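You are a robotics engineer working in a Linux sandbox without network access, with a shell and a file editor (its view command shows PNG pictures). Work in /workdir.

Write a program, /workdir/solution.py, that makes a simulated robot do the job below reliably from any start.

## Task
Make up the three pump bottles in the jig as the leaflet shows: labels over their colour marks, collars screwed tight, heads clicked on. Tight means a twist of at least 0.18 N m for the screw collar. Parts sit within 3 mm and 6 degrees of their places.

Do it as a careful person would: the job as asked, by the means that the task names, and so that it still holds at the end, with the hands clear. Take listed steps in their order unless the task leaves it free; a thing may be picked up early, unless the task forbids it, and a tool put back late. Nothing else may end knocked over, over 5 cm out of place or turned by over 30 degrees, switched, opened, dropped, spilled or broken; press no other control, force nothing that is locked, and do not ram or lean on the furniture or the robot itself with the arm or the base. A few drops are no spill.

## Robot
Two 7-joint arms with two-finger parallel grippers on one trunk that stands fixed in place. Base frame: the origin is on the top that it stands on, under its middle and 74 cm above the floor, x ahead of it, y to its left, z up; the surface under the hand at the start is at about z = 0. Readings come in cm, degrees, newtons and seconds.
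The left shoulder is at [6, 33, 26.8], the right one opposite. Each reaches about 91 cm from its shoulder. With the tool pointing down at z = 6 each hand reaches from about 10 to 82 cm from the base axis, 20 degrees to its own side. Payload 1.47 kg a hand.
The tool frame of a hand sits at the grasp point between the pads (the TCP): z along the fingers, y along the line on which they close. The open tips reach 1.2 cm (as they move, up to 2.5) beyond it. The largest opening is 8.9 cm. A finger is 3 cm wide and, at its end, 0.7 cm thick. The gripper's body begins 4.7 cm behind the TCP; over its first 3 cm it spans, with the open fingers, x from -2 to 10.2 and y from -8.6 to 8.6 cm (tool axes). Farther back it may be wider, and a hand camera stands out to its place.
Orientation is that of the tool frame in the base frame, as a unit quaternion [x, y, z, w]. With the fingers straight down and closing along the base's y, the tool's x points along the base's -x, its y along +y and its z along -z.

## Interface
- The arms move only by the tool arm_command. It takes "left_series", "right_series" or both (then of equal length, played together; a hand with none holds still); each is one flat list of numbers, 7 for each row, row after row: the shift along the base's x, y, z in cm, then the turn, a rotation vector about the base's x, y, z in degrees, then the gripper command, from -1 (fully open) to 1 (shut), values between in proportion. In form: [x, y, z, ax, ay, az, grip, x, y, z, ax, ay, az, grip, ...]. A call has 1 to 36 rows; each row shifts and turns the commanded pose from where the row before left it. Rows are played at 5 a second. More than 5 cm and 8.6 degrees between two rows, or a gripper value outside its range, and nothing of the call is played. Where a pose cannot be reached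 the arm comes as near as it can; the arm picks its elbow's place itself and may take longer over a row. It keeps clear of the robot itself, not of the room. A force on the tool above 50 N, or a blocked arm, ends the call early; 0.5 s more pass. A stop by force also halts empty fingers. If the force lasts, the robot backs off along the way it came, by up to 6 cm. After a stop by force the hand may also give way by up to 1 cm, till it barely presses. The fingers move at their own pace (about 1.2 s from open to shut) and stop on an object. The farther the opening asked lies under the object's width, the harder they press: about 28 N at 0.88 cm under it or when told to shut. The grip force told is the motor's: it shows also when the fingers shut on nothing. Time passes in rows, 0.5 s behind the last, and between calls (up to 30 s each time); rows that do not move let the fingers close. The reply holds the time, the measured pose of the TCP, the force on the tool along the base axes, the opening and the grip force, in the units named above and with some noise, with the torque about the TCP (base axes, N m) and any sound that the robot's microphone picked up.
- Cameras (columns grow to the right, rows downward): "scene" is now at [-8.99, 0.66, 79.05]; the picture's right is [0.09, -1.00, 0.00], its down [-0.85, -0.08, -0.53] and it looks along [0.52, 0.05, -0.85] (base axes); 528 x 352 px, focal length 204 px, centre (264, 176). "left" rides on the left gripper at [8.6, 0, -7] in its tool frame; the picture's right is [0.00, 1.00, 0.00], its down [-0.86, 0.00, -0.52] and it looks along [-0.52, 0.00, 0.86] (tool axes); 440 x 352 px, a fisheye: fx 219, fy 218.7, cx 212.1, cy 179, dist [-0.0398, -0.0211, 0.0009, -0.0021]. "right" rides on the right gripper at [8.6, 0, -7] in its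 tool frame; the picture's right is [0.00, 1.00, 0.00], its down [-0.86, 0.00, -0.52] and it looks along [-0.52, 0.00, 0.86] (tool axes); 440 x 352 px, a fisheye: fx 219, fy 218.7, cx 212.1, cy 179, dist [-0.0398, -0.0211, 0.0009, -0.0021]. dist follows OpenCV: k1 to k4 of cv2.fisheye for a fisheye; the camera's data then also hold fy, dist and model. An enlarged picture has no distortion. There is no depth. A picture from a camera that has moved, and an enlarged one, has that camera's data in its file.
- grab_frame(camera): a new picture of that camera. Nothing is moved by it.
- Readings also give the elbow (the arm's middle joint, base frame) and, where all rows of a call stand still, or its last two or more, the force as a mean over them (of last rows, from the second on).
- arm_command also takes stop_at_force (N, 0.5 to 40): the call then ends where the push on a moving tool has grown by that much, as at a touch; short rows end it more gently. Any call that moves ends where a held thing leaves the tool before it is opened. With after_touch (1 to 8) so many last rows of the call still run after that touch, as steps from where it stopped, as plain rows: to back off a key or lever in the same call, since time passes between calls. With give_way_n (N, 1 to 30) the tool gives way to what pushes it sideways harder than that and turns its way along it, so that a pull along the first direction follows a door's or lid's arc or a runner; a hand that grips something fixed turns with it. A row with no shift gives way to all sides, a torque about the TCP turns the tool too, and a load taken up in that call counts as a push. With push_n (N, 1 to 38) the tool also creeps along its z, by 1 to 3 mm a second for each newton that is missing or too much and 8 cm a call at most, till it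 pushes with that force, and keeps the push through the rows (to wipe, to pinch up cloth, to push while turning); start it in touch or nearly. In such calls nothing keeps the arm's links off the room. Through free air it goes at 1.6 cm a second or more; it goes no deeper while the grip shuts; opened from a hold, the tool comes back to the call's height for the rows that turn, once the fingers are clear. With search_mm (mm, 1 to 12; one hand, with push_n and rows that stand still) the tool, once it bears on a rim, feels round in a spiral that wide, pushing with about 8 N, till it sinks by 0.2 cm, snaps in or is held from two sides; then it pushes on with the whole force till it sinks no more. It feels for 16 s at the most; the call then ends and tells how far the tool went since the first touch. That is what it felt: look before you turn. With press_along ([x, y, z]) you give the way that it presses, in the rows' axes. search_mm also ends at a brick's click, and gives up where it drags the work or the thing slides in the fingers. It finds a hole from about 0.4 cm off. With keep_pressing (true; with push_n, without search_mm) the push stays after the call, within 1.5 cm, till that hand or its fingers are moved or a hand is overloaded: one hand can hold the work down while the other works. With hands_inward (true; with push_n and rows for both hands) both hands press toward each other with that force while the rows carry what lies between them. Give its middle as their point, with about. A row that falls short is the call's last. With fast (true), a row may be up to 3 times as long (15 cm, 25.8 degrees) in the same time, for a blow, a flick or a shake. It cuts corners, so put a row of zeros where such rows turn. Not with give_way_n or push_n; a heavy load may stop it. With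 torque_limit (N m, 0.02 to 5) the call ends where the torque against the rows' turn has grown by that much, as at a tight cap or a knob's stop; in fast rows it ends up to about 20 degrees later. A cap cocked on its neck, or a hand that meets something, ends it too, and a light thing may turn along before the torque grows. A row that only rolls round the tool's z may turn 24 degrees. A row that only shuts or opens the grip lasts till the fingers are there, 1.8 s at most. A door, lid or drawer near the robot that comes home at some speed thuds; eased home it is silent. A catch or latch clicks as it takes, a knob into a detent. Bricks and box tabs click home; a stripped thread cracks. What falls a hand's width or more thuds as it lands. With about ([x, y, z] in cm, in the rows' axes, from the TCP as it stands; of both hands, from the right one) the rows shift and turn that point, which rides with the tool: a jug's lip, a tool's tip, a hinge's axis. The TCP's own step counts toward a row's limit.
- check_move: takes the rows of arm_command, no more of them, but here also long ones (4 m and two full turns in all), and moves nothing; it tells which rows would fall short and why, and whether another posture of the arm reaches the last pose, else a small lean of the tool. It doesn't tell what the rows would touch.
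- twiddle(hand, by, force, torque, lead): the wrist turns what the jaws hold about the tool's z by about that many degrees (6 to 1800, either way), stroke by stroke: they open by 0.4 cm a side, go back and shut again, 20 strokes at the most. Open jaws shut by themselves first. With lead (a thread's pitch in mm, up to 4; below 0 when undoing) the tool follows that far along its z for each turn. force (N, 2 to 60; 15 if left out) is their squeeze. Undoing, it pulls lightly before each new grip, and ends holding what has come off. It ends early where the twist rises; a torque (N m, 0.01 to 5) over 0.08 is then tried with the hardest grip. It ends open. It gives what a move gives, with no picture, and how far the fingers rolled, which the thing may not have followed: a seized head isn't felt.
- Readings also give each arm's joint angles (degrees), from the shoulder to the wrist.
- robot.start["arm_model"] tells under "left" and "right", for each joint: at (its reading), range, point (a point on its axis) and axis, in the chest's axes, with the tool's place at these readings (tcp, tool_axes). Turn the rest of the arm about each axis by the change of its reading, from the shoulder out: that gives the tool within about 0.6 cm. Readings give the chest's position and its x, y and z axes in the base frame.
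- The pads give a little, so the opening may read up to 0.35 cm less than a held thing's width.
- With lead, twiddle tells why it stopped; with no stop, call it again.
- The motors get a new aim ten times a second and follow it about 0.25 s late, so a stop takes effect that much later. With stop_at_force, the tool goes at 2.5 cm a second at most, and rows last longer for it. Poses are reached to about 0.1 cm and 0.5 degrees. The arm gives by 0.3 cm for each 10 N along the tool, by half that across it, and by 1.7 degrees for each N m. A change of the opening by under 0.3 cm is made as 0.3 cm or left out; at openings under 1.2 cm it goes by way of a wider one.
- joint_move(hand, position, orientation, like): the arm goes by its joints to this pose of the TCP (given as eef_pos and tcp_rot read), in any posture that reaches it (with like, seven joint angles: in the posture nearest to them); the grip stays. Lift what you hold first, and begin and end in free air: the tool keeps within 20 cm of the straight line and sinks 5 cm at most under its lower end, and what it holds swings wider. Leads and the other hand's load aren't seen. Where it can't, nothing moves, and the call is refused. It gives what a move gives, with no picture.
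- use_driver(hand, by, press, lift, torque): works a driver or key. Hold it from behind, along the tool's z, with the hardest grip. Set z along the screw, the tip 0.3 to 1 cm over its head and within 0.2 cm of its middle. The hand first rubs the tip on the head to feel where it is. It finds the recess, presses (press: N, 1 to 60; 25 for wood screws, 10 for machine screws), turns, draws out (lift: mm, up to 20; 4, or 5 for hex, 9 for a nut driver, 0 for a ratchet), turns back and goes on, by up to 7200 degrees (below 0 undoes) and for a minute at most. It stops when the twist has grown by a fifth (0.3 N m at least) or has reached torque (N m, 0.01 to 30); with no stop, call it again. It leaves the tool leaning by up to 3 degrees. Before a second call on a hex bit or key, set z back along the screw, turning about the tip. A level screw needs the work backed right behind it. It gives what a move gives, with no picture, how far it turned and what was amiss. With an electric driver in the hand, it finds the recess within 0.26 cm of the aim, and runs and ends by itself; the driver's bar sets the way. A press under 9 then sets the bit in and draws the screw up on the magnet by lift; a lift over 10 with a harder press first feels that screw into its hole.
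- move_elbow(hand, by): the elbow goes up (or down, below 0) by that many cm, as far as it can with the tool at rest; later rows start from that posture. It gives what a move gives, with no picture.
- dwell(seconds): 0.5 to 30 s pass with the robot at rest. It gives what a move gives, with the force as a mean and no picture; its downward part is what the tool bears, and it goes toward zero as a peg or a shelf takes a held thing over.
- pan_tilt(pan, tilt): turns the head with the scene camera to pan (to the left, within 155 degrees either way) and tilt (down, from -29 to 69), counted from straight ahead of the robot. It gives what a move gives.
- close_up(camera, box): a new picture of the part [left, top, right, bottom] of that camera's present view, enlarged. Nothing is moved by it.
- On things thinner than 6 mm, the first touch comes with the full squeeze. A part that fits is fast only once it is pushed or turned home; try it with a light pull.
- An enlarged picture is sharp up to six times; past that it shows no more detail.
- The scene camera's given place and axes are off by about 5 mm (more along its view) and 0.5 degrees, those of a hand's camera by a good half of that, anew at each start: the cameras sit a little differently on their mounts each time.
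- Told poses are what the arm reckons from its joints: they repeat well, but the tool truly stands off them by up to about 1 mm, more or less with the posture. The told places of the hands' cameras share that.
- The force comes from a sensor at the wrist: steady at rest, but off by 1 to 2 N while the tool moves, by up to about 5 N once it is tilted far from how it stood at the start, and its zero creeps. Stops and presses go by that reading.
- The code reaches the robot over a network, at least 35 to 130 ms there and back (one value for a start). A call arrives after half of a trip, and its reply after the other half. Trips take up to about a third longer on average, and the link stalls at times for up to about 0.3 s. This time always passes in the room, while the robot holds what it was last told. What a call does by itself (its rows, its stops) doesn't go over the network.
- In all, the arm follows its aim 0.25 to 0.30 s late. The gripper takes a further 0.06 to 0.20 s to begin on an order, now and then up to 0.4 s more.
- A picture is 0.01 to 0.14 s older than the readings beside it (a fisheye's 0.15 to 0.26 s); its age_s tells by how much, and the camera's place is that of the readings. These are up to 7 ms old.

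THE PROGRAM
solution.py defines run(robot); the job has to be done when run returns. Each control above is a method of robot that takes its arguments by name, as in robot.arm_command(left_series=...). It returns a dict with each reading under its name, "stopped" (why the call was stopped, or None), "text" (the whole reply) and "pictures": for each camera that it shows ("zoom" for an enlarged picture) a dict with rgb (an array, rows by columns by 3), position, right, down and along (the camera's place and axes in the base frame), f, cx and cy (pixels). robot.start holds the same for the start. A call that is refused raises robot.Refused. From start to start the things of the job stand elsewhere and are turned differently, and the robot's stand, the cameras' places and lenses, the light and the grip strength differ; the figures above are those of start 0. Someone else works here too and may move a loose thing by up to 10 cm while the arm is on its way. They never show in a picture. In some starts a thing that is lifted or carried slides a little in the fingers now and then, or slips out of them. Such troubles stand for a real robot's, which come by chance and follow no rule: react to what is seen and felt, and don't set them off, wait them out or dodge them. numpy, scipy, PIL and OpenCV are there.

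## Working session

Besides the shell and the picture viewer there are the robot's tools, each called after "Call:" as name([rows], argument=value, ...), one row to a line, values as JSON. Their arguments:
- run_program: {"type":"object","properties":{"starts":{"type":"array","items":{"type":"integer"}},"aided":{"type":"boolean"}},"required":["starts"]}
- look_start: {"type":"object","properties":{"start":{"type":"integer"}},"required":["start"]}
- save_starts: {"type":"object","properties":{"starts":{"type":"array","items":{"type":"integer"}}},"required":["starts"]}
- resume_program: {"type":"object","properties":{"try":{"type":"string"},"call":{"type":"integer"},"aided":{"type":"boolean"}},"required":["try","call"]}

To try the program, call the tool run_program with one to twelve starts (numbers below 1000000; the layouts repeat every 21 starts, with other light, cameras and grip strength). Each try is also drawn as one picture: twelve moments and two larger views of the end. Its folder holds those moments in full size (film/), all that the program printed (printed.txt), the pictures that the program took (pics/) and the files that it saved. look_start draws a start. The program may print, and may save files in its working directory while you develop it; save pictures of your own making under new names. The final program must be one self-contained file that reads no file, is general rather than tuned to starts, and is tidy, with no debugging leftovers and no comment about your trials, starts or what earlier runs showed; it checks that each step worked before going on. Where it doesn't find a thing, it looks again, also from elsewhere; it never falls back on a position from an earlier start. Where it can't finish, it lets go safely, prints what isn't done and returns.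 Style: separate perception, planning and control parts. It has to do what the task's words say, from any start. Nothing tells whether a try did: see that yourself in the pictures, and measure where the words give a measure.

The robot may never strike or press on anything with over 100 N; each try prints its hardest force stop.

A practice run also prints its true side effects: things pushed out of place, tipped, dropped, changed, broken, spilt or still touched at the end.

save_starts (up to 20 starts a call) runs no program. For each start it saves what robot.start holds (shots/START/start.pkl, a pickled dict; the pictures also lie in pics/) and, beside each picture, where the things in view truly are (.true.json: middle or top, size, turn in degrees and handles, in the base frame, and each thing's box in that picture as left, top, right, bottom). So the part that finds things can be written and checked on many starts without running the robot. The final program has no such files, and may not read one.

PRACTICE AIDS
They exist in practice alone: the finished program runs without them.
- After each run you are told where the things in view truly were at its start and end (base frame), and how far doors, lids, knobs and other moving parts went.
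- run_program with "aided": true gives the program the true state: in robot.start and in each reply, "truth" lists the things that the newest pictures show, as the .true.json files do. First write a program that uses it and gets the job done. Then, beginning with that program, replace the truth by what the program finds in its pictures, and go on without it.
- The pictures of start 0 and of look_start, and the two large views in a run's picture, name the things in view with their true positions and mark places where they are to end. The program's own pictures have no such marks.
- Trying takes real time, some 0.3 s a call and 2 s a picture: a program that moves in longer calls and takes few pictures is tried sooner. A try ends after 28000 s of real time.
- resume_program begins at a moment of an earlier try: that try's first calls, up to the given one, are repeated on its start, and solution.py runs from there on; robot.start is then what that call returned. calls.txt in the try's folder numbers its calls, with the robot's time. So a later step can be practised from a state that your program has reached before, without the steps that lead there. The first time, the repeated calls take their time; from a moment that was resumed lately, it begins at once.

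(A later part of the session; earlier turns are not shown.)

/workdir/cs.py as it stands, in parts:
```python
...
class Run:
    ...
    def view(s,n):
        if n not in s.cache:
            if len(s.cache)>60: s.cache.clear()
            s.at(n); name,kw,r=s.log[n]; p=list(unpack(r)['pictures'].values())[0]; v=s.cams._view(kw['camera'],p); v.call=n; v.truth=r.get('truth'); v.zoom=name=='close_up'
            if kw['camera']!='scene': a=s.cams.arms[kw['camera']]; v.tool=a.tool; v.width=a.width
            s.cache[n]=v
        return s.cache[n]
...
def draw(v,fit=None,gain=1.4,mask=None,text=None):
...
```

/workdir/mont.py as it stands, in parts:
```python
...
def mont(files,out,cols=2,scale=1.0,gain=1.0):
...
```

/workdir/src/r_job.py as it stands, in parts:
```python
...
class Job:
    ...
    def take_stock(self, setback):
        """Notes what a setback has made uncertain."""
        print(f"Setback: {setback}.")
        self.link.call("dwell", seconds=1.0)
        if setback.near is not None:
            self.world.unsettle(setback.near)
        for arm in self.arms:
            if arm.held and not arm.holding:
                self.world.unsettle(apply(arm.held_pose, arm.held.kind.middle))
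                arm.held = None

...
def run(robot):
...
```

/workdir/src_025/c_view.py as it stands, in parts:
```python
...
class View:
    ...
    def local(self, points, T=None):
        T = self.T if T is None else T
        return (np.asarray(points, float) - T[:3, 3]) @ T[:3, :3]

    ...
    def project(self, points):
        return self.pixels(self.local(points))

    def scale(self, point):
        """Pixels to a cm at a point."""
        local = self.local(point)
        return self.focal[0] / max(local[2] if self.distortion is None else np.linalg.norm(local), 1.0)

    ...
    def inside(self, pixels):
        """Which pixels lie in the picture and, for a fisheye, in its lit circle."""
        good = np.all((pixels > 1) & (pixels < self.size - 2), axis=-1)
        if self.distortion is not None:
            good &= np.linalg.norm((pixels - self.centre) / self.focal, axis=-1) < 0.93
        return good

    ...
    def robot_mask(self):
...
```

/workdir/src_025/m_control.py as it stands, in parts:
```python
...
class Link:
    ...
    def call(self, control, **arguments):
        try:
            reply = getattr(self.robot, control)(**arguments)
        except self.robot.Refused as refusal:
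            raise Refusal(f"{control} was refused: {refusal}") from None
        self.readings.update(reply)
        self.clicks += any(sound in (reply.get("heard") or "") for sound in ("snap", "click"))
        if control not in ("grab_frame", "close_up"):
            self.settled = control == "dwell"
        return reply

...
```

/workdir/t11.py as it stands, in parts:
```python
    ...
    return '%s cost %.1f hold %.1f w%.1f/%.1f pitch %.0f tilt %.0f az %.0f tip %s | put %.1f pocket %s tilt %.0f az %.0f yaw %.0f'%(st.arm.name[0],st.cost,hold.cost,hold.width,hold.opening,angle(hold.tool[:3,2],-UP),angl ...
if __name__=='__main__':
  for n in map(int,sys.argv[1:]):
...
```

Call:
run_program(starts=[63,64,66,68,70,71,72,73,76,78,80,81], aided=true)

```text
start 63: the program ran to its end; ended at 503 s after 345 calls; force stops 0; side effects: none; picture: runs/025_start63/film.png
truly, at the start (base frame, cm): pink refill bottle middle [30.7, 2.8, 6.3], turned 91.0 degrees; pump insert middle [46.0, 37.5, 7.7], turned -90.0 degrees; green refill bottle middle [39.2, 36.2, 6.3], turned 52.0 degrees; pump insert middle [46.0, 31.5, 7.7], turned -90.0 degrees; blue refill bottle middle [42.9, -20.0, 6.3], turned 77.0 degrees; pump insert middle [46.0, 25.5, 7.7], turned -90.0 degrees; screw collar middle [35.3, -15.2, 1.8], turned 165.0 degrees; pump head middle [25.7, 11.5, 2.2], turned 42.0 degrees; screw collar middle [25.4, -13.8, 1.8], turned -81.0 degrees; pump head middle [22.2, -1.6, 2.2], turned -37.0 degrees; screw collar middle [43.7, -33.1, 1.6], turned 171.0 degrees; pump head middle [34.2, -31.1, 2.2], turned -35.0 degrees; bottle jig middle [39.0, 4.5, 3.1], turned -90.0 degrees; pump kit board middle [37.0, 4.5, 5.2], turned -90.0 degrees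; pump bottle leaflet middle [63.6, 5.2, 13.3], turned -90.0 degrees
truly, at the end (base frame, cm): pink refill bottle middle [39.0, 13.0, 7.7], turned -90.0 degrees; pump insert middle [46.0, 37.5, 7.7], turned -90.0 degrees; green refill bottle middle [39.0, 4.4, 7.7], turned -90.0 degrees; pump insert middle [46.0, 31.5, 7.7], turned -90.0 degrees; blue refill bottle middle [69.0, 32.2, 2.2], turned 76.0 degrees; pump insert middle [46.0, 25.5, 7.7], turned -90.0 degrees; screw collar middle [35.3, -15.2, 1.8], turned 165.0 degrees; pump head middle [25.7, 11.5, 2.2], turned 42.0 degrees; screw collar middle [25.4, -13.8, 1.8], turned -81.0 degrees; pump head middle [22.2, -1.6, 2.2], turned -37.0 degrees; screw collar middle [43.7, -33.1, 1.6], turned 171.0 degrees; pump head middle [34.2, -31.1, 2.2], turned -35.0 degrees

start 64: the program ran to its end; ended at 1087 s after 752 calls; force stops 0; side effects: none; picture: runs/025_start64/film.png
truly, at the start (base frame, cm): pink refill bottle middle [26.8, 7.2, 6.3], turned -46.0 degrees; pump insert middle [46.0, 17.5, 7.7], turned -90.0 degrees; green refill bottle middle [24.8, -2.3, 6.3], turned 141.0 degrees; pump insert middle [46.0, 11.5, 7.7], turned -90.0 degrees; blue refill bottle middle [42.6, -35.5, 6.3], turned 158.0 degrees; pump insert middle [46.0, 5.5, 7.7], turned -90.0 degrees; screw collar middle [21.5, -37.3, 1.6], turned 151.0 degrees; pump head middle [20.7, -54.0, 1.3], turned -154.0 degrees; screw collar middle [46.2, -49.2, 1.8], turned -42.0 degrees; pump head middle [32.8, -39.0, 2.2], turned 117.0 degrees; screw collar middle [36.1, -53.6, 1.4], turned 162.0 degrees; pump head middle [49.5, -29.9, 2.2], turned 70.0 degrees; pump bottle leaflet middle [64.6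, -12.7, 13.3], turned -90.0 degrees; bottle jig middle [39.0, -15.5, 3.1], turned -90.0 degrees; pump kit board middle [37.0, -15.5, 5.2], turned -90.0 degrees
truly, at the end (base frame, cm): pink refill bottle middle [39.0, -7.0, 7.7], turned -91.0 degrees; pump insert middle [38.9, -24.0, 10.5], turned 75.0 degrees; green refill bottle middle [39.1, -15.6, 7.7], turned -90.0 degrees; pump insert middle [39.0, -15.7, 10.5], turned -123.0 degrees; blue refill bottle middle [39.0, -24.0, 7.7], turned -90.0 degrees; pump insert middle [52.8, -3.2, 1.1], turned 169.0 degrees; screw collar middle [21.5, -37.3, 1.6], turned 151.0 degrees; pump head middle [20.7, -54.0, 1.3], turned -154.0 degrees; screw collar middle [46.2, -49.2, 1.8], turned -42.0 degrees; pump head middle [32.8, -39.0, 2.2], turned 117.0 degrees; screw collar middle [36.1, -53.6, 1.4], turned 162.0 degrees; pump head middle [49.5, -29.9, 2.2], turned 70.0 degrees; bottle jig middle [39.0, -15.5, 3.1], turned -90.0 degrees; pump kit board middle [37.0, -15.5, 5.2], turned -90.0 degrees

start 66: the program ran to its end; ended at 2039 s after 1330 calls; force stops 0; side effects: none; picture: runs/025_start66/film.png
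truly, at the start (base frame, cm): pink refill bottle middle [21.4, 21.5, 6.3], turned -141.0 degrees; pump insert middle [41.0, 32.5, 7.7], turned -90.0 degrees; green refill bottle middle [24.0, 45.4, 2.8], turned -178.0 degrees; pump insert middle [41.0, 26.5, 7.7], turned -90.0 degrees; blue refill bottle middle [25.3, 1.1, 6.3], turned -65.0 degrees; pump insert middle [41.0, 20.5, 7.7], turned -90.0 degrees; screw collar middle [41.5, -31.7, 1.8], turned 143.0 degrees; pump head middle [17.2, 7.6, 2.2], turned -46.0 degrees; screw collar middle [44.4, 0.0, 1.8], turned 52.0 degrees; pump head middle [21.7, -7.3, 2.2], turned 141.0 degrees; screw collar middle [33.4, -38.3, 1.5], turned 96.0 degrees; pump head middle [32.2, -29.7, 2.2], turned -154.0 degrees; pump bottle leaflet middle [59.0, -2.9, 13.3], turned -88.0 degrees; bottle jig middle [34.0, -0.5, 3.1], turned -90.0 degrees; pump kit board middle [32.0, -0.5, 5.2], turned -90.0 degrees
truly, at the end (base frame, cm): pink refill bottle middle [34.0, 8.0, 7.7], turned -90.0 degrees; pump insert middle [34.0, 7.9, 10.5], turned -133.0 degrees; green refill bottle middle [34.0, -0.5, 7.7], turned -90.0 degrees; pump insert middle [34.1, -0.5, 10.5], turned -140.0 degrees; blue refill bottle middle [34.0, -9.0, 7.7], turned -91.0 degrees; pump insert middle [34.0, -9.0, 10.5], turned -125.0 degrees; screw collar middle [34.0, -0.5, 12.7], turned 33.0 degrees; pump head middle [33.0, -0.5, 16.8], turned -92.0 degrees; screw collar middle [34.0, 8.0, 12.7], turned -146.0 degrees; pump head middle [32.9, -9.0, 16.7], turned -91.0 degrees; screw collar middle [34.0, -9.0, 12.7], turned -18.0 degrees; pump head middle [33.0, 8.0, 16.7], turned -92.0 degrees; bottle jig middle [34.0, -0.5, 3.1], turned -90.0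 degrees

start 68: the program ran to its end; ended at 3417 s after 2336 calls; force stops 0; side effects: none; picture: runs/025_start68/film.png
truly, at the start (base frame, cm): pink refill bottle middle [22.0, -9.7, 6.3], turned -7.0 degrees; pump insert middle [41.0, 12.5, 7.7], turned -90.0 degrees; green refill bottle middle [43.7, 24.1, 2.2], turned 24.0 degrees; pump insert middle [41.0, 6.5, 7.7], turned -90.0 degrees; blue refill bottle middle [45.0, -39.5, 6.3], turned -50.0 degrees; pump insert middle [41.0, 0.5, 7.7], turned -90.0 degrees; screw collar middle [43.3, -18.3, 1.8], turned 172.0 degrees; pump head middle [46.1, -24.6, 2.2], turned 166.0 degrees; screw collar middle [38.5, -39.5, 1.8], turned -10.0 degrees; pump head middle [39.0, -52.0, 2.2], turned 7.0 degrees; screw collar middle [16.0, -41.5, 1.5], turned -143.0 degrees; pump head middle [18.6, -56.1, 2.2], turned 55.0 degrees; bottle jig middle [34.0, -20.5, 3.1], turned -90.0 degrees; pump kit board middle [32.0, -20.5, 5.2], turned -90.0 degrees; pump bottle leaflet middle [59.5, -21.5, 13.3], turned -89.0 degrees
truly, at the end (base frame, cm): pink refill bottle middle [34.0, -12.0, 7.7], turned -90.0 degrees; pump insert middle [34.0, -12.0, 10.5], turned -147.0 degrees; green refill bottle middle [34.1, -20.5, 7.7], turned -90.0 degrees; pump insert middle [33.9, -28.9, 10.5], turned -26.0 degrees; blue refill bottle middle [33.9, -28.9, 7.7], turned -90.0 degrees; pump insert middle [39.5, -12.3, 6.2], turned -104.0 degrees; screw collar middle [43.3, -18.3, 1.8], turned 172.0 degrees; pump head middle [46.1, -24.6, 2.2], turned 166.0 degrees; screw collar middle [38.5, -39.5, 1.8], turned -10.0 degrees; pump head middle [39.0, -52.0, 2.2], turned 7.0 degrees; screw collar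 middle [16.0, -41.5, 1.5], turned -143.0 degrees; pump head middle [18.6, -56.1, 2.2], turned 55.0 degrees; bottle jig middle [34.0, -20.5, 3.1], turned -90.0 degrees; pump kit board middle [32.0, -20.5, 5.2], turned -90.0 degrees; pump bottle leaflet middle [59.5, -21.5, 13.3], turned -89.0 degrees

start 70: the program ran to its end; ended at 1476 s after 1038 calls; force stops 0; side effects: none; picture: runs/025_start70/film.png
truly, at the start (base frame, cm): pink refill bottle middle [29.9, -6.8, 6.3], turned -121.0 degrees; pump insert middle [46.0, 17.5, 7.7], turned -90.0 degrees; green refill bottle middle [36.4, 19.3, 6.3], turned 151.0 degrees; pump insert middle [46.0, 11.5, 7.7], turned -90.0 degrees; blue refill bottle middle [44.0, -41.3, 6.3], turned 21.0 degrees; pump insert middle [46.0, 5.5, 7.7], turned -90.0 degrees; screw collar middle [42.1, -47.6, 1.8], turned -2.0 degrees; pump head middle [35.6, -43.1, 2.2], turned -58.0 degrees; screw collar middle [34.3, -53.6, 1.4], turned 168.0 degrees; pump head middle [30.2, -16.2, 2.2], turned -30.0 degrees; screw collar middle [49.0, -22.8, 1.8], turned 149.0 degrees; pump head middle [26.6, -41.4, 2.2], turned 43.0 degrees; pump bottle leaflet middle [64.1, -14.5, 13.3], turned -92.0 degrees; bottle jig middle [39.0, -15.5, 3.1], turned -90.0 degrees; pump kit board middle [37.0, -15.5, 5.2], turned -90.0 degrees
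truly, at the end (base frame, cm): pink refill bottle middle [46.1, -7.1, 5.7], turned -90.0 degrees; pump insert middle [46.0, 17.5, 7.7], turned -90.0 degrees; green refill bottle middle [38.9, -15.5, 7.7], turned -90.0 degrees; pump insert middle [46.0, 11.5, 7.7], turned -90.0 degrees; blue refill bottle middle [39.0, -24.0, 7.7], turned -90.0 degrees; pump insert middle [46.0, 5.5, 7.7], turned -90.0 degrees; screw collar middle [42.1, -47.6, 1.8], turned -2.0 degrees; pump head middle [35.6, -43.1, 2.2], turned -58.0 degrees; screw collar middle [34.3, -53.6, 1.4], turned 168.0 degrees; pump head middle [30.2, -16.2, 2.2], turned -30.0 degrees; screw collar middle [49.0, -22.8, 1.8], turned 149.0 degrees; pump head middle [26.6, -41.4, 2.2], turned 43.0 degrees; bottle jig middle [39.0, -15.5, 3.1], turned -90.0 degrees; pump kit board middle [37.0, -15.5, 5.2], turned -90.0 degrees

start 71: the program ran to its end; ended at 2518 s after 1609 calls; force stops 0; side effects: none; picture: runs/025_start71/film.png
truly, at the start (base frame, cm): pink refill bottle middle [27.2, -0.7, 6.3], turned 20.0 degrees; pump insert middle [46.0, 17.5, 7.7], turned -90.0 degrees; green refill bottle middle [28.5, -11.2, 6.3], turned 83.0 degrees; pump insert middle [46.0, 11.5, 7.7], turned -90.0 degrees; blue refill bottle middle [47.8, -19.3, 6.3], turned -149.0 degrees; pump insert middle [46.0, 5.5, 7.7], turned -90.0 degrees; screw collar middle [47.4, -45.1, 1.8], turned 53.0 degrees; pump head middle [44.8, -37.9, 2.2], turned -124.0 degrees; screw collar middle [23.2, -41.0, 1.8], turned 59.0 degrees; pump head middle [41.1, -53.9, 1.3], turned -95.0 degrees; screw collar middle [29.8, -43.7, 1.8], turned -55.0 degrees; pump head middle [15.4, -27.1, 1.3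], turned 95.0 degrees; bottle jig middle [39.0, -15.5, 3.1], turned -90.0 degrees; pump kit board middle [37.0, -15.5, 5.2], turned -90.0 degrees; pump bottle leaflet middle [64.1, -12.8, 13.3], turned -91.0 degrees
truly, at the end (base frame, cm): pink refill bottle middle [39.0, -7.0, 7.7], turned -90.0 degrees; pump insert middle [39.0, -24.0, 10.5], turned -118.0 degrees; green refill bottle middle [39.0, -15.5, 7.7], turned -90.0 degrees; pump insert middle [39.0, -6.9, 10.5], turned -123.0 degrees; blue refill bottle middle [39.0, -24.0, 7.7], turned -90.0 degrees; pump insert middle [39.0, -15.5, 10.5], turned -119.0 degrees; screw collar middle [39.0, -15.5, 12.7], turned -98.0 degrees; pump head middle [37.9, -6.9, 16.8], turned -91.0 degrees; screw collar middle [39.0, -7.0, 12.7], turned -67.0 degrees; pump head middle [37.9, -15.5, 16.8], turned -90.0 degrees; screw collar middle [39.0, -24.0, 12.7], turned 152.0 degrees; pump head middle [37.9, -24.0, 16.7], turned -90.0 degrees; bottle jig middle [39.0, -15.5, 3.1], turned -90.0 degrees; pump kit board middle [37.0, -15.5, 5.2], turned -90.0 degrees

start 72: the program ran to its end; ended at 1445 s after 917 calls; force stops 0; side effects: none; picture: runs/025_start72/film.png
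truly, at the start (base frame, cm): pink refill bottle middle [38.8, 21.7, 6.3], turned 89.0 degrees; pump insert middle [46.0, 27.5, 7.7], turned -90.0 degrees; green refill bottle middle [37.6, 14.0, 6.3], turned 86.0 degrees; pump insert middle [46.0, 21.5, 7.7], turned -90.0 degrees; blue refill bottle middle [39.3, -30.6, 6.3], turned 67.0 degrees; pump insert middle [46.0, 15.5, 7.7], turned -90.0 degrees; screw collar middle [26.5, -41.1, 1.8], turned 90.0 degrees; pump head middle [24.4, -15.9, 2.2], turned 67.0 degrees; screw collar middle [41.1, -41.9, 1.8], turned -151.0 degrees; pump head middle [47.4, -36.5, 2.2], turned -4.0 degrees; screw collar middle [30.5, -18.8, 1.8], turned -30.0 degrees; pump head middle [27.7, -33.0, 2.2], turned 105.0 degrees; bottle jig middle [39.0, -5.5, 3.1], turned -90.0 degrees; pump kit board middle [37.0, -5.5, 5.2], turned -90.0 degrees; pump bottle leaflet middle [64.6, -4.4, 13.3], turned -90.0 degrees
truly, at the end (base frame, cm): pink refill bottle middle [39.0, 3.0, 7.7], turned -90.0 degrees; pump insert middle [39.0, 3.0, 10.5], turned -124.0 degrees; green refill bottle middle [39.0, -5.5, 7.7], turned -90.0 degrees; pump insert middle [39.0, -5.5, 10.5], turned -118.0 degrees; blue refill bottle middle [39.0, -14.0, 7.7], turned -90.0 degrees; pump insert middle [39.0, -13.9, 10.5], turned -16.0 degrees; screw collar middle [39.0, -5.5, 12.7], turned -57.0 degrees; pump head middle [38.0, -13.9, 16.7], turned -90.0 degrees; screw collar middle [39.0, 3.0, 12.7], turned 109.0 degrees; pump head middle [38.0, 3.0, 16.7], turned -91.0 degrees; screw collar middle [39.0, -14.0, 12.7], turned 139.0 degrees; pump head middle [38.0, -5.5, 16.7], turned -92.0 degrees

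start 73: the program ran to its end; ended at 2110 s after 1411 calls; force stops 0; side effects: none; picture: runs/025_start73/film.png
truly, at the start (base frame, cm): pink refill bottle middle [24.6, 33.3, 6.3], turned 64.0 degrees; pump insert middle [46.0, 37.5, 7.7], turned -90.0 degrees; green refill bottle middle [40.0, 33.2, 6.3], turned 95.0 degrees; pump insert middle [46.0, 31.5, 7.7], turned -90.0 degrees; blue refill bottle middle [49.4, -23.7, 6.3], turned 154.0 degrees; pump insert middle [46.0, 25.5, 7.7], turned -90.0 degrees; screw collar middle [20.9, 9.6, 1.4], turned 72.0 degrees; pump head middle [37.1, -14.7, 2.2], turned 125.0 degrees; screw collar middle [43.6, -14.3, 1.8], turned 62.0 degrees; pump head middle [24.1, -11.7, 2.2], turned -12.0 degrees; screw collar middle [21.3, -1.8, 1.6], turned 109.0 degrees; pump head middle [39.2, -33.1, 1.3], turned 168.0 degrees; bottle jig middle [39.0, 4.5, 3.1], turned -90.0 degrees; pump bottle leaflet middle [64.1, 2.6, 13.3], turned -88.0 degrees; pump kit board middle [37.0, 4.5, 5.2], turned -90.0 degrees
truly, at the end (base frame, cm): pink refill bottle middle [39.1, 12.9, 7.7], turned -90.0 degrees; pump insert middle [39.1, 12.9, 10.5], turned -133.0 degrees; green refill bottle middle [39.0, 4.5, 7.7], turned -90.0 degrees; pump insert middle [39.0, 4.6, 10.5], turned -135.0 degrees; blue refill bottle middle [39.0, -4.1, 7.7], turned -90.0 degrees; pump insert middle [38.4, -0.3, 6.2], turned -67.0 degrees; screw collar middle [20.9, 9.6, 1.4], turned 72.0 degrees; pump head middle [37.1, -14.7, 2.2], turned 125.0 degrees; screw collar middle [43.6, -14.3, 1.8], turned 62.0 degrees; pump head middle [24.1, -11.7, 2.2], turned -12.0 degrees; screw collar middle [21.3, -1.8, 1.6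], turned 109.0 degrees; pump head middle [39.2, -33.1, 1.3], turned 168.0 degrees; bottle jig middle [39.0, 4.5, 3.1], turned -90.0 degrees; pump kit board middle [37.0, 4.5, 5.2], turned -90.0 degrees; pump bottle leaflet middle [64.1, 2.6, 13.3], turned -88.0 degrees

start 76: the program ran to its end; ended at 1497 s after 942 calls; force stops 0; side effects: none; picture: runs/025_start76/film.png
truly, at the start (base frame, cm): pink refill bottle middle [59.2, 23.4, 2.2], turned -120.0 degrees; pump insert middle [46.0, 27.5, 7.7], turned -90.0 degrees; green refill bottle middle [23.6, 23.6, 6.3], turned -37.0 degrees; pump insert middle [46.0, 21.5, 7.7], turned -90.0 degrees; blue refill bottle middle [49.9, -10.6, 6.3], turned -32.0 degrees; pump insert middle [46.0, 15.5, 7.7], turned -90.0 degrees; screw collar middle [49.1, 1.9, 1.8], turned -30.0 degrees; pump head middle [32.9, -47.2, 1.3], turned 160.0 degrees; screw collar middle [49.1, -17.7, 1.8], turned -14.0 degrees; pump head middle [45.0, -35.0, 2.2], turned -148.0 degrees; screw collar middle [25.8, -5.5, 1.8], turned -2.0 degrees; pump head middle [26.2, -34.9, 2.2], turned -103.0 degrees; bottle jig middle [39.0, -5.5, 3.1], turned -90.0 degrees; pump kit board middle [37.0, -5.5, 5.2], turned -90.0 degrees; pump bottle leaflet middle [64.0, -5.5, 13.3], turned -90.0 degrees
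truly, at the end (base frame, cm): pink refill bottle middle [39.0, 3.0, 7.7], turned -90.0 degrees; pump insert middle [39.1, 3.1, 10.5], turned -122.0 degrees; green refill bottle middle [39.0, -5.5, 7.7], turned -88.0 degrees; pump insert middle [39.0, -5.5, 10.5], turned -132.0 degrees; blue refill bottle middle [39.0, -14.0, 7.7], turned -90.0 degrees; pump insert middle [39.0, -14.0, 10.5], turned -117.0 degrees; screw collar middle [39.0, -14.0, 12.7], turned 116.0 degrees; pump head middle [32.9, -47.2, 1.3], turned 160.0 degrees; screw collar middle [45.3, -13.9, 1.8], turned -76.0 degrees; pump head middle [45.0, -35.0, 2.2], turned -148.0 degrees; screw collar middle [39.0, -5.5, 12.7], turned 172.0 degrees; pump head middle [26.2, -34.9, 2.2], turned -103.0 degrees

start 78: the program ran to its end; ended at 2247 s after 1453 calls; force stops 0; side effects: none; picture: runs/025_start78/film.png
truly, at the start (base frame, cm): pink refill bottle middle [20.6, 14.0, 6.3], turned 115.0 degrees; pump insert middle [41.0, 32.5, 7.7], turned -90.0 degrees; green refill bottle middle [18.6, 26.2, 6.3], turned -70.0 degrees; pump insert middle [41.0, 26.5, 7.7], turned -90.0 degrees; blue refill bottle middle [42.1, -37.2, 6.3], turned 100.0 degrees; pump insert middle [41.0, 20.5, 7.7], turned -90.0 degrees; screw collar middle [42.0, -5.4, 1.8], turned 168.0 degrees; pump head middle [23.0, 0.5, 2.2], turned -93.0 degrees; screw collar middle [43.6, -19.5, 1.8], turned 25.0 degrees; pump head middle [18.6, -5.6, 2.2], turned -179.0 degrees; screw collar middle [17.3, -13.1, 1.8], turned -161.0 degrees; pump head middle [23.2, -39.4, 1.3], turned -107.0 degrees; bottle jig middle [34.0, -0.5, 3.1], turned -90.0 degrees; pump bottle leaflet middle [58.9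, -0.2, 13.3], turned -90.0 degrees; pump kit board middle [32.0, -0.5, 5.2], turned -90.0 degrees
truly, at the end (base frame, cm): pink refill bottle middle [34.0, 8.0, 7.7], turned -90.0 degrees; pump insert middle [34.0, 8.1, 10.5], turned -131.0 degrees; green refill bottle middle [34.0, -0.5, 7.7], turned -90.0 degrees; pump insert middle [34.0, -0.4, 10.5], turned -123.0 degrees; blue refill bottle middle [34.0, -9.0, 7.7], turned -90.0 degrees; pump insert middle [34.0, -8.9, 10.5], turned -17.0 degrees; screw collar middle [34.0, -9.0, 12.7], turned -117.0 degrees; pump head middle [33.0, -0.4, 16.8], turned -91.0 degrees; screw collar middle [34.0, -0.5, 12.7], turned -142.0 degrees; pump head middle [32.9, 8.1, 16.7], turned -90.0 degrees; screw collar middle [34.0, 8.0, 12.7], turned 41.0 degrees; pump head middle [32.9, -8.9, 16.8], turned -92.0 degrees; bottle jig middle [34.0, -0.5, 3.1], turned -90.0 degrees

start 80: the program ran to its end; ended at 2568 s after 1804 calls; force stops 0; side effects: none; picture: runs/025_start80/film.png
truly, at the start (base frame, cm): pink refill bottle middle [25.2, 6.2, 6.3], turned 177.0 degrees; pump insert middle [46.0, 27.5, 7.7], turned -90.0 degrees; green refill bottle middle [23.7, 23.3, 6.3], turned 89.0 degrees; pump insert middle [46.0, 21.5, 7.7], turned -90.0 degrees; blue refill bottle middle [29.4, -12.9, 6.3], turned 50.0 degrees; pump insert middle [46.0, 15.5, 7.7], turned -90.0 degrees; screw collar middle [48.5, -34.6, 1.8], turned -27.0 degrees; pump head middle [49.6, -7.9, 2.2], turned -106.0 degrees; screw collar middle [24.1, -39.4, 1.8], turned 177.0 degrees; pump head middle [46.8, -14.5, 2.2], turned -179.0 degrees; screw collar middle [42.6, -34.4, 1.8], turned -155.0 degrees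; pump head middle [44.6, -25.3, 2.2], turned 19.0 degrees; bottle jig middle [39.0, -5.5, 3.1], turned -90.0 degrees; pump kit board middle [37.0, -5.5, 5.2], turned -90.0 degrees; pump bottle leaflet middle [64.1, -6.4, 13.3], turned -88.0 degrees
truly, at the end (base frame, cm): pink refill bottle middle [39.0, 2.9, 7.7], turned -91.0 degrees; pump insert middle [39.0, 3.0, 10.5], turned -130.0 degrees; green refill bottle middle [39.1, -5.5, 7.7], turned -90.0 degrees; pump insert middle [39.1, -5.5, 10.5], turned -112.0 degrees; blue refill bottle middle [39.0, -14.0, 7.7], turned -90.0 degrees; pump insert middle [45.0, -8.7, 4.5], turned 35.0 degrees; screw collar middle [48.5, -34.6, 1.8], turned -27.0 degrees; pump head middle [49.2, -8.3, 1.8], turned -90.0 degrees; screw collar middle [24.1, -39.4, 1.8], turned 177.0 degrees; pump head middle [46.8, -14.5, 2.2], turned -179.0 degrees; screw collar middle [42.6, -34.4, 1.8], turned -155.0 degrees; pump head middle [44.6, -25.3, 2.2], turned 19.0 degrees

start 81: the program ran to its end; ended at 2145 s after 1371 calls; force stops 0; side effects: none; picture: runs/025_start81/film.png
truly, at the start (base frame, cm): pink refill bottle middle [24.2, 3.2, 6.3], turned -56.0 degrees; pump insert middle [46.0, 37.5, 7.7], turned -90.0 degrees; green refill bottle middle [37.7, 38.8, 6.3], turned 74.0 degrees; pump insert middle [46.0, 31.5, 7.7], turned -90.0 degrees; blue refill bottle middle [43.8, -24.0, 6.3], turned 104.0 degrees; pump insert middle [46.0, 25.5, 7.7], turned -90.0 degrees; screw collar middle [50.8, 15.3, 1.8], turned 100.0 degrees; pump head middle [29.7, -20.8, 2.2], turned -4.0 degrees; screw collar middle [35.0, -30.9, 1.8], turned 113.0 degrees; pump head middle [46.5, -33.6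, 1.0], turned 23.0 degrees; screw collar middle [29.5, -11.1, 1.8], turned 106.0 degrees; pump head middle [50.0, -10.7, 2.2], turned 32.0 degrees; bottle jig middle [39.0, 4.5, 3.1], turned -90.0 degrees; pump bottle leaflet middle [64.4, 1.1, 13.3], turned -89.0 degrees; pump kit board middle [37.0, 4.5, 5.2], turned -90.0 degrees
truly, at the end (base frame, cm): pink refill bottle middle [38.9, 13.3, 7.7], turned -93.0 degrees; pump insert middle [38.9, 13.3, 10.5], turned 162.0 degrees; green refill bottle middle [38.5, 4.7, 7.7], turned -93.0 degrees; pump insert middle [38.5, 4.7, 10.5], turned -135.0 degrees; blue refill bottle middle [38.0, -3.7, 7.7], turned -93.0 degrees; pump insert middle [38.0, -3.7, 10.5], turned -122.0 degrees; screw collar middle [38.0, -3.7, 12.7], turned -133.0 degrees; pump head middle [29.8, -20.7, 2.2], turned -4.0 degrees; screw collar middle [40.9, 9.3, 6.2], turned 135.0 degrees; pump head middle [46.5, -33.6, 1.0], turned 23.0 degrees; screw collar middle [38.5, 4.7, 12.7], turned -63.0 degrees; pump head middle [50.0, -10.7, 2.2], turned 32.0 degrees; bottle jig middle [38.4, 4.8, 3.1], turned -93.0 degrees; pump kit board middle [37.0, 4.5, 5.2], turned -90.0 degrees; pump bottle leaflet middle [64.4, 1.1, 13.3], turned -89.0 degrees
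```

```bash
cd /workdir && for d in runs/025_*; do echo "== $d"; grep -E "DROP|Setback|Giving|Not done|All three|does not sit|REFUSED|other posture|Traceback|Trying" $d/log.txt | grep -v "test drop" | sed 's/stopped.*the held thing left.*/SLIP/; s/Setback: //' | cut -c1-100 | awk '{k=$0; sub(/^[0-9]+ [0-9]+ /,"",k); if(k==p){n++} else {if(n)printf " x%d",n+1; printf "\n%s %s",$1,k; n=0}; p=k} END{if(n)printf " x%d",n+1; print ""}' | tr '\n' '|' | cut -c1-1500; echo; done
```

```text
== runs/025_start63
|208 DROP blue bottle [ 42.81 -19.33  14.4 ]|253 DROP blue bottle [54.89 35.14 18.31]|286 no bottle can be grasped. x7|344 Giving up: no bottle can be grasped.|345 Not done: the left bottle, the left insert, the left collar, the left head, the middle bottl|

== runs/025_start64
|256 DROP insert [43.75 13.55 24.04]|285 the insert is no longer where it was.|519 DROP insert [46.24 -7.91 24.45]|563 the insert is not where it was. x2|672 the insert is not in its place.|699 no insert can be grasped. x7|749 Giving up: no insert can be grasped.|752 Not done: the left insert, the left collar, the left head, the middle insert, the middle co|

== runs/025_start66
|161 DROP green bottle [48.33 28.43 14.35]|199 the green bottle has turned in the fingers.|235 DROP green bottle [45.43 43.24 17.84]|281 DROP green bottle [40.06 49.46 16.31]|316 DROP green bottle [36.22 52.99 15.89]|359 DROP green bottle [36.35 50.28 14.41]|617 DROP insert [41.11 26.58 25.03]|644 the insert is no longer where it was. x2|763 the fingers have not got the insert as they should.|1330 All three bottles are made up.|

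== runs/025_start68
|320 DROP insert [30.   -0.31 30.72]|411 DROP insert [40.95  6.49 21.85]|447 DROP insert [36.96 -1.05 28.41]|480 the hand met something on its way to the insert.|556 DROP insert [23.3   5.46 14.23]|598 DROP insert [ 34.14 -29.11  28.79]|651 DROP insert [ 38.57 -12.31  24.43]|840 one insert is not to be found.|931 the insert is no longer where it was.|1158 one insert is not to be found. x5|1839 the insert is no longer where it was. x3|2333 one insert is not to be found.|2334 Giving up: one insert is not to be found.|2336 Not done: the left insert, the left collar, the left head, the middle insert, the middle c|

== runs/025_start70
|129 DROP green bottle [41.96 -2.86 16.54]|240 the left hand was SLIP|317 DROP pink bottle [37.93 -7.06 14.41]|459 DROP blue bottle [ 43.83 -39.07  14.38]|606 one bottle is not to be found. x7|1036 Giving up: one bottle is not to be found.|1038 Not done: the left bottle, the left insert, the left collar, the left head, the middle bot|

== runs/025_start71
|199 DROP blue bottle [ 44.64 -21.3   14.74]|284 DROP blue bottle [32.81 16.67 14.45]|339 something is under the blue bottle. x2|359 the right hand was SLIP|488 DROP insert [33.02  0.41 30.87]|896 DROP head [48.78  0.28 23.06]|1067 the hand met something on its way to the head. x2|1164 DROP head [31.26  3.91 16.16]|1275 DROP head [ 45.91 -37.38  14.17]|1609 All three bottles are made up.|

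== runs/025_start72
|323 the left arm was SLIP|917 All three bottles are made up.|

== runs/025_start73
|316 DROP insert [42.24  1.68 28.63]|508 one insert is not to be found. x7|1409 Giving up: one insert is not to be found.|1411 Not done: the left insert, the left collar, the left head, the middle insert, the middle c|

== runs/025_start76
|112 DROP pink bottle [47.26 37.31 16.22]|564 DROP collar [ 47.54 -11.1   18.92]|599 the hand met something on its way to the collar.|626 the collar is no longer where it was.|734 the hand met something on its way to the collar. x6|939 Giving up: the hand met something on its way to the collar.|942 Not done: the left collar, the left head, the middle collar, the middle head, the right col|

== runs/025_start78
|145 DROP green bottle [32.99  8.13 16.61]|442 DROP insert [41.01 20.42 21.92]|479 DROP insert [40.86 20.48 21.92]|517 DROP insert [39.67  2.2  28.7 ]|563 the hand met something on its way to the insert. x4|782 DROP collar [41.91 -5.43 13.74]|826 DROP collar [41.9  -5.41 13.74]|888 other posture [ 22.99 -58.14 -11.54 122.7    4.93  66.94   6.15] [ -5.1 -54.9  -3.1 121.5  |1122 the left arm was SLIP|1142 Trying another viewpoint: the right arm has no place to wait.|1245 the left arm finds no free way.|1453 All three bottles are made up.|

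== runs/025_start80
|325 DROP insert [ 40.61 -11.41  26.4 ]|540 one insert is not to be found. x2|775 the fingers have not got the insert as they should.|1101 one insert is not to be found. x5|1800 Giving up: one insert is not to be found.|1804 Not done: the left insert, the left collar, the left head, the middle insert, the middle c|

== runs/025_start81
|405 DROP collar [50.82 15.42 13.77]|601 DROP collar [41.69  9.37 19.47]|637 the collar is no longer where it was.|702 the collar is not where it was.|745 the collar is no longer where it was.|816 the collar is not where it was.|859 the collar is no longer where it was.|929 the collar is not where it was. x2|1023 the collar is no longer where it was.|1093 the collar is not where it was. x2|1185 the collar is no longer where it was.|1260 the hand met something on its way to the collar.|1303 the collar is no longer where it was.|1368 the collar is not where it was.|1369 Giving up: the collar is not where it was.|1371 Not done: the left insert, the left collar, the left head, the middle collar, the middle h|
```

```bash
cd /workdir && cat > t48.py <<'EOF'
# best recorded views of a true place after a call: run call x y z radius n
from cs import *
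def crops(run,call,X,rad,n=3,hi=1e9):
    R=Run(run); X=np.array(X,float); L=[]
    for k in range(call,min(len(R.log),call+260,int(hi))):
        if R.log[k][0] in('close_up','grab_frame'):
            v=R.view(k); px=v.project(X)
            if v.inside(px[None])[0] and v.local(X)[2]>3 and not v.robot_mask()[int(px[1]),int(px[0])]: L.append((v.scale(X),k,px,draw(v,gain=1.2)))
    out=[]
    for s,k,px,im in sorted(L,key=lambda l:-l[0])[:n]:
        z=150/(s*rad); M=np.array([[z,0,150-z*px[0]],[0,z,150-z*px[1]]]); c=cv2.warpAffine(im,M,(300,300),flags=cv2.INTER_CUBIC); cv2.putText(c,'%s %d %.0f'%(run[-2:],k,s),(3,14),0,.5,(0,255,255),1); out.append(c)
    return out+[np.zeros((300,300,3),np.uint8)]*(n-len(out))
if __name__=='__main__':
  ims=[]
  for a in [('025_start73',316,(38.4,-.3,6.2),9),('025_start68',651,(39.5,-12.3,6.2),9),('025_start80',325,(45,-8.7,4.5),9),('025_start64',680,(52.8,-3.2,1.1),9),('025_start70',460,(46.1,-7.1,5.7),9),('025_start76',564,(45.3,-13.9,1.8),6),('025_start81',601,(40.9,9.3,6.2),6),('025_start63',253,(69,32.2,2.2),9)]: ims+=crops(*a)
  mont(ims,'v/a.png',6)
EOF
python3 t48.py
```

```text
(no output)
```

View /workdir/v/a.png

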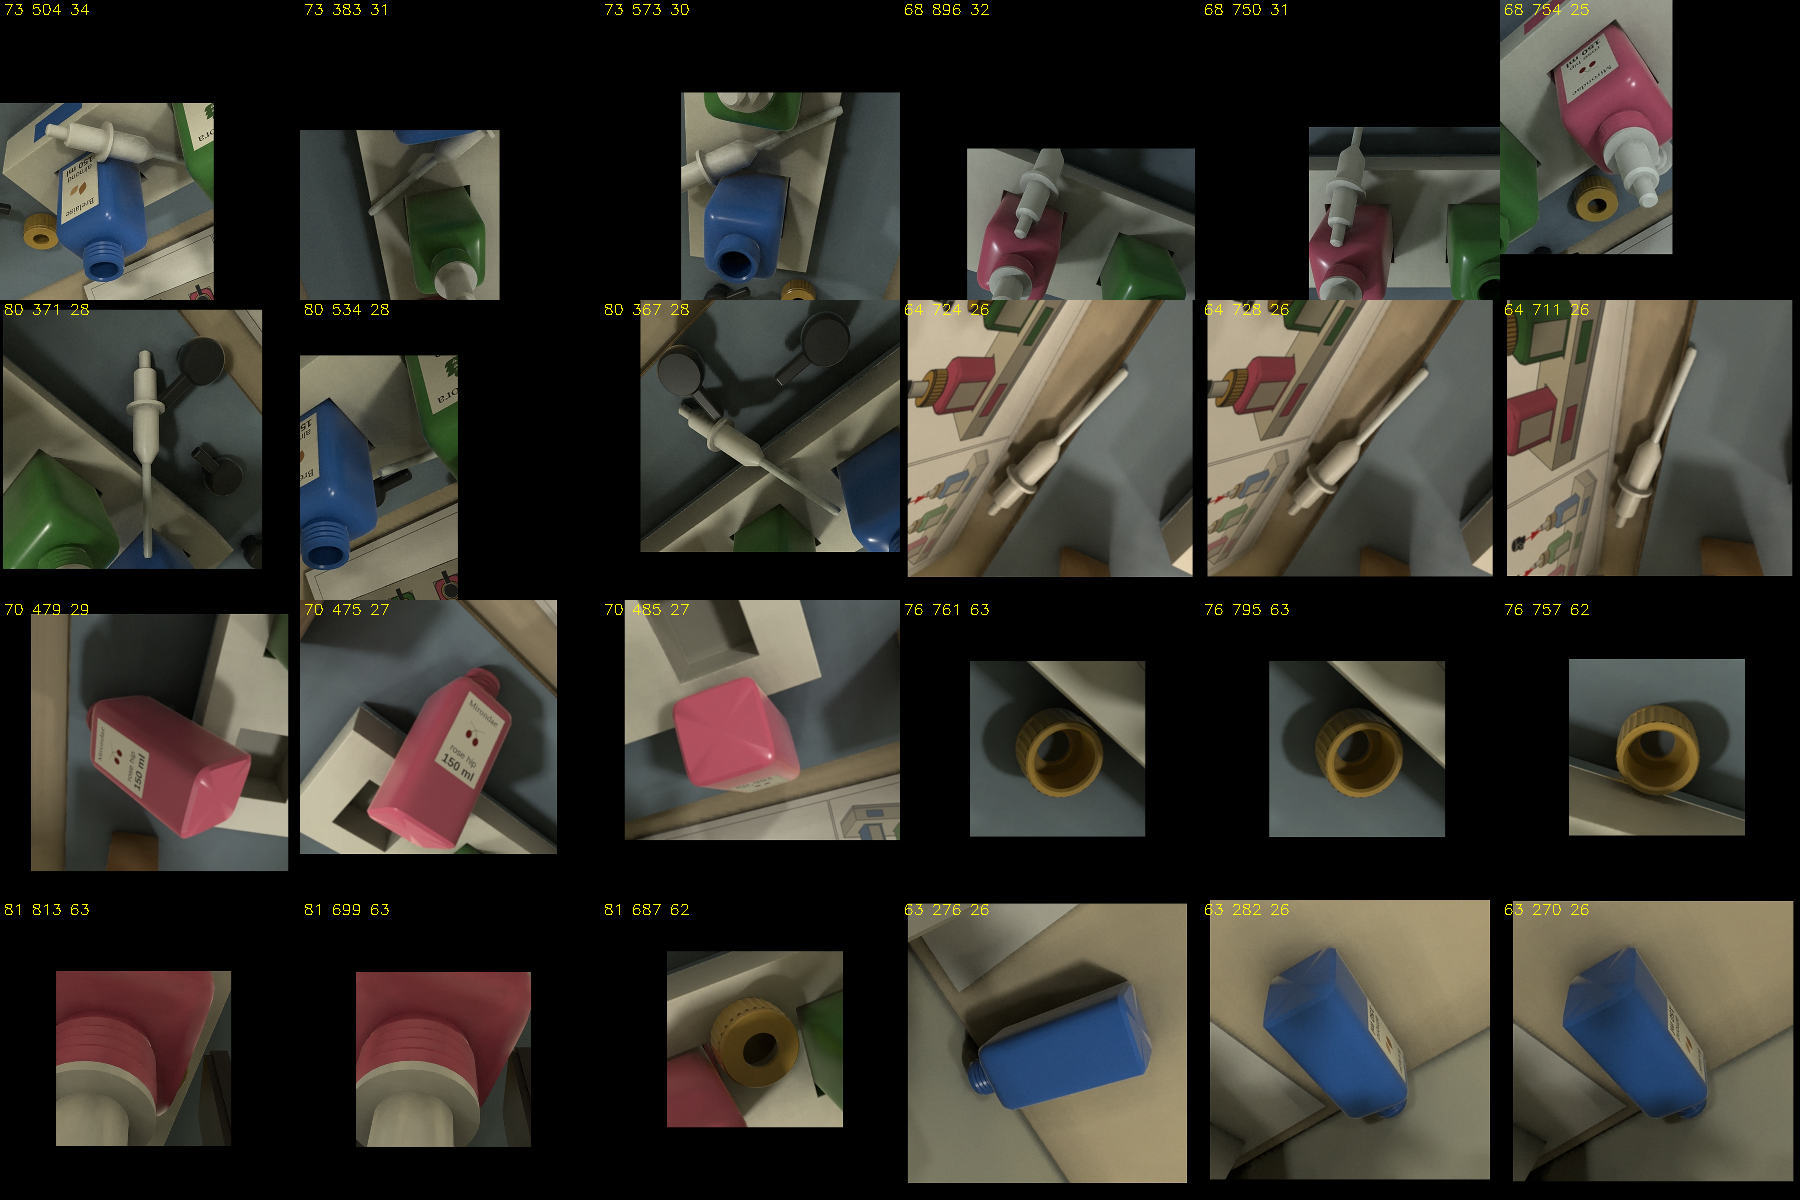

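```bash
cd /workdir; wc -l src/*.py; cat build.py; cat drop.py; cat dev.py
```

```text
    96 src/a_geom.py
   322 src/b_world.py
   151 src/c_view.py
    99 src/d_colour.py
   168 src/e_fit.py
   193 src/f_find.py
   102 src/k_kin.py
   281 src/l_plan.py
   285 src/l_reach.py
   203 src/m_control.py
   219 src/p_eyes.py
   210 src/q_skills.py
   179 src/r_job.py
  2508 total
import glob,sys
src=''.join(open(f).read() for f in sorted(glob.glob('/workdir/src/*.py')))
for f in sys.argv[1:]: src+=open(f).read()
open('/workdir/solution.py','w').write(src); compile(src,'solution.py','exec'); print(len(src.splitlines()),'lines')

_drop = dict(rng=None, last=None, n=0)
_travel = Arm.travel
def _travel2(s, route):
    if _drop['rng'] is None: _drop['rng'] = np.random.default_rng(int(abs(s.link.robot.start['left_eef_pos'][0] * 1e4 + s.link.robot.start['right_eef_pos'][1] * 100)))
    rng = _drop['rng']
    if s.held is not None and s.held is not _drop['last']:
        _drop['last'] = s.held
        if rng.random() < {'bottle': .25, 'insert': .4, 'collar': .3, 'head': .3}[s.held.kind.name] and _drop['n'] < 6:
            _drop['n'] += 1
            u = max(0, rng.uniform(-.3, .95)) * len(route); k = int(u); qs = [s.joints, *route]
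            if u > 0.05: _travel(s, [*route[:k], qs[k] + (u - k) * (qs[k + 1] - qs[k])])
            o = s.opening; s.set_opening(s.hold.width + 1.2); s.set_opening(o)
            print('DROP', s.held.name, s.held_pose[:3, 3])
            raise Setback('test drop %d' % _drop['n'])
    return _travel(s, route)
Arm.travel = _travel2


import pickle as _pickle, time as _time, traceback as _tb
np.set_printoptions(precision=2, suppress=True, linewidth=170)
def _pack(r):
    r = dict(r)
    if r.get('pictures'):
        r['pictures'] = {k: dict(p, rgb=cv2.imencode('.png', np.ascontiguousarray(p['rgb']))[1].tobytes()) for k, p in r['pictures'].items()}
    return r
class Recorder:
    n = 0; t = 0
    def __init__(s, robot):
        s.robot = robot; s.start = robot.start; s.Refused = robot.Refused
        s.write(('start', {}, _pack(robot.start)))
    def write(s, e):
        with open('log.pkl', 'ab') as f: _pickle.dump(e, f)
    def note(s, *a): s.write(('note', a, None))
    def __getattr__(s, name):
        def f(**kw):
            Recorder.n += 1
            try: r = getattr(s.robot, name)(**kw)
            except s.Refused as e:
                s.write((name, kw, str(e))); print('   REFUSED', name, e); raise
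            Recorder.t = r.get('time', Recorder.t)
            if r.get('heard') or r.get('stopped') and 'as was asked' not in r['stopped']: print('   ##', name, r.get('stopped'), r.get('heard'))
            if name == 'twiddle': print('   twiddle', [k for k in r['text'].split('\n') if k.startswith(('fingers', 'strokes'))], r[kw['hand'] + '_eef_pos'])
            s.write((name, kw, _pack(r))); return r
        return f
_print = print
def print(*a):
    with open('log.txt', 'a') as f: _print(Recorder.n, round(Recorder.t), *a, file=f)
def _freeze(x):
    if isinstance(x, View): return ('@view', x.call, x.camera.correction.copy(), x.camera.white)
    if isinstance(x, Part): return ('@part', x.kind.name, x.colour, x.T.copy(), x.pocket, x.fast, id(x), x.propped)
    if isinstance(x, Thing): return ('@thing', x.name, x.T.copy())
    if isinstance(x, World): return ('@world', x.bench, x.leaflet, x.marks, _freeze(x.parts))
    if isinstance(x, (list, tuple)): return [_freeze(v) for v in x]
    if isinstance(x, dict): return {k: _freeze(v) for k, v in x.items()}
    return x.copy() if isinstance(x, np.ndarray) else x
_depth = [0]
def _spy(name):
    f = globals()[name]
    def g(*a, **k):
        if not _depth[0]:
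            with open('cases.pkl', 'ab') as o: _pickle.dump((name, Recorder.n, _freeze(a), _freeze(k)), o)
        _depth[0] += 1
        try: return f(*a, **k)
        finally: _depth[0] -= 1
    globals()[name] = g
for _n in ('fit_in_hand', 'refit', 'measure', 'candidates', 'turn_to_label'): _spy(_n)
_init = View.__init__
def _init2(s, *a): _init(s, *a); s.call = Recorder.n
View.__init__ = _init2
_run = run
def run(robot):
    t0 = _time.time()
    try: _run(Recorder(robot))
    except Exception: print(_tb.format_exc()); _print('CRASH')
    print('end real %.0f cpu %.0f' % (_time.time() - t0, _time.process_time()))
```

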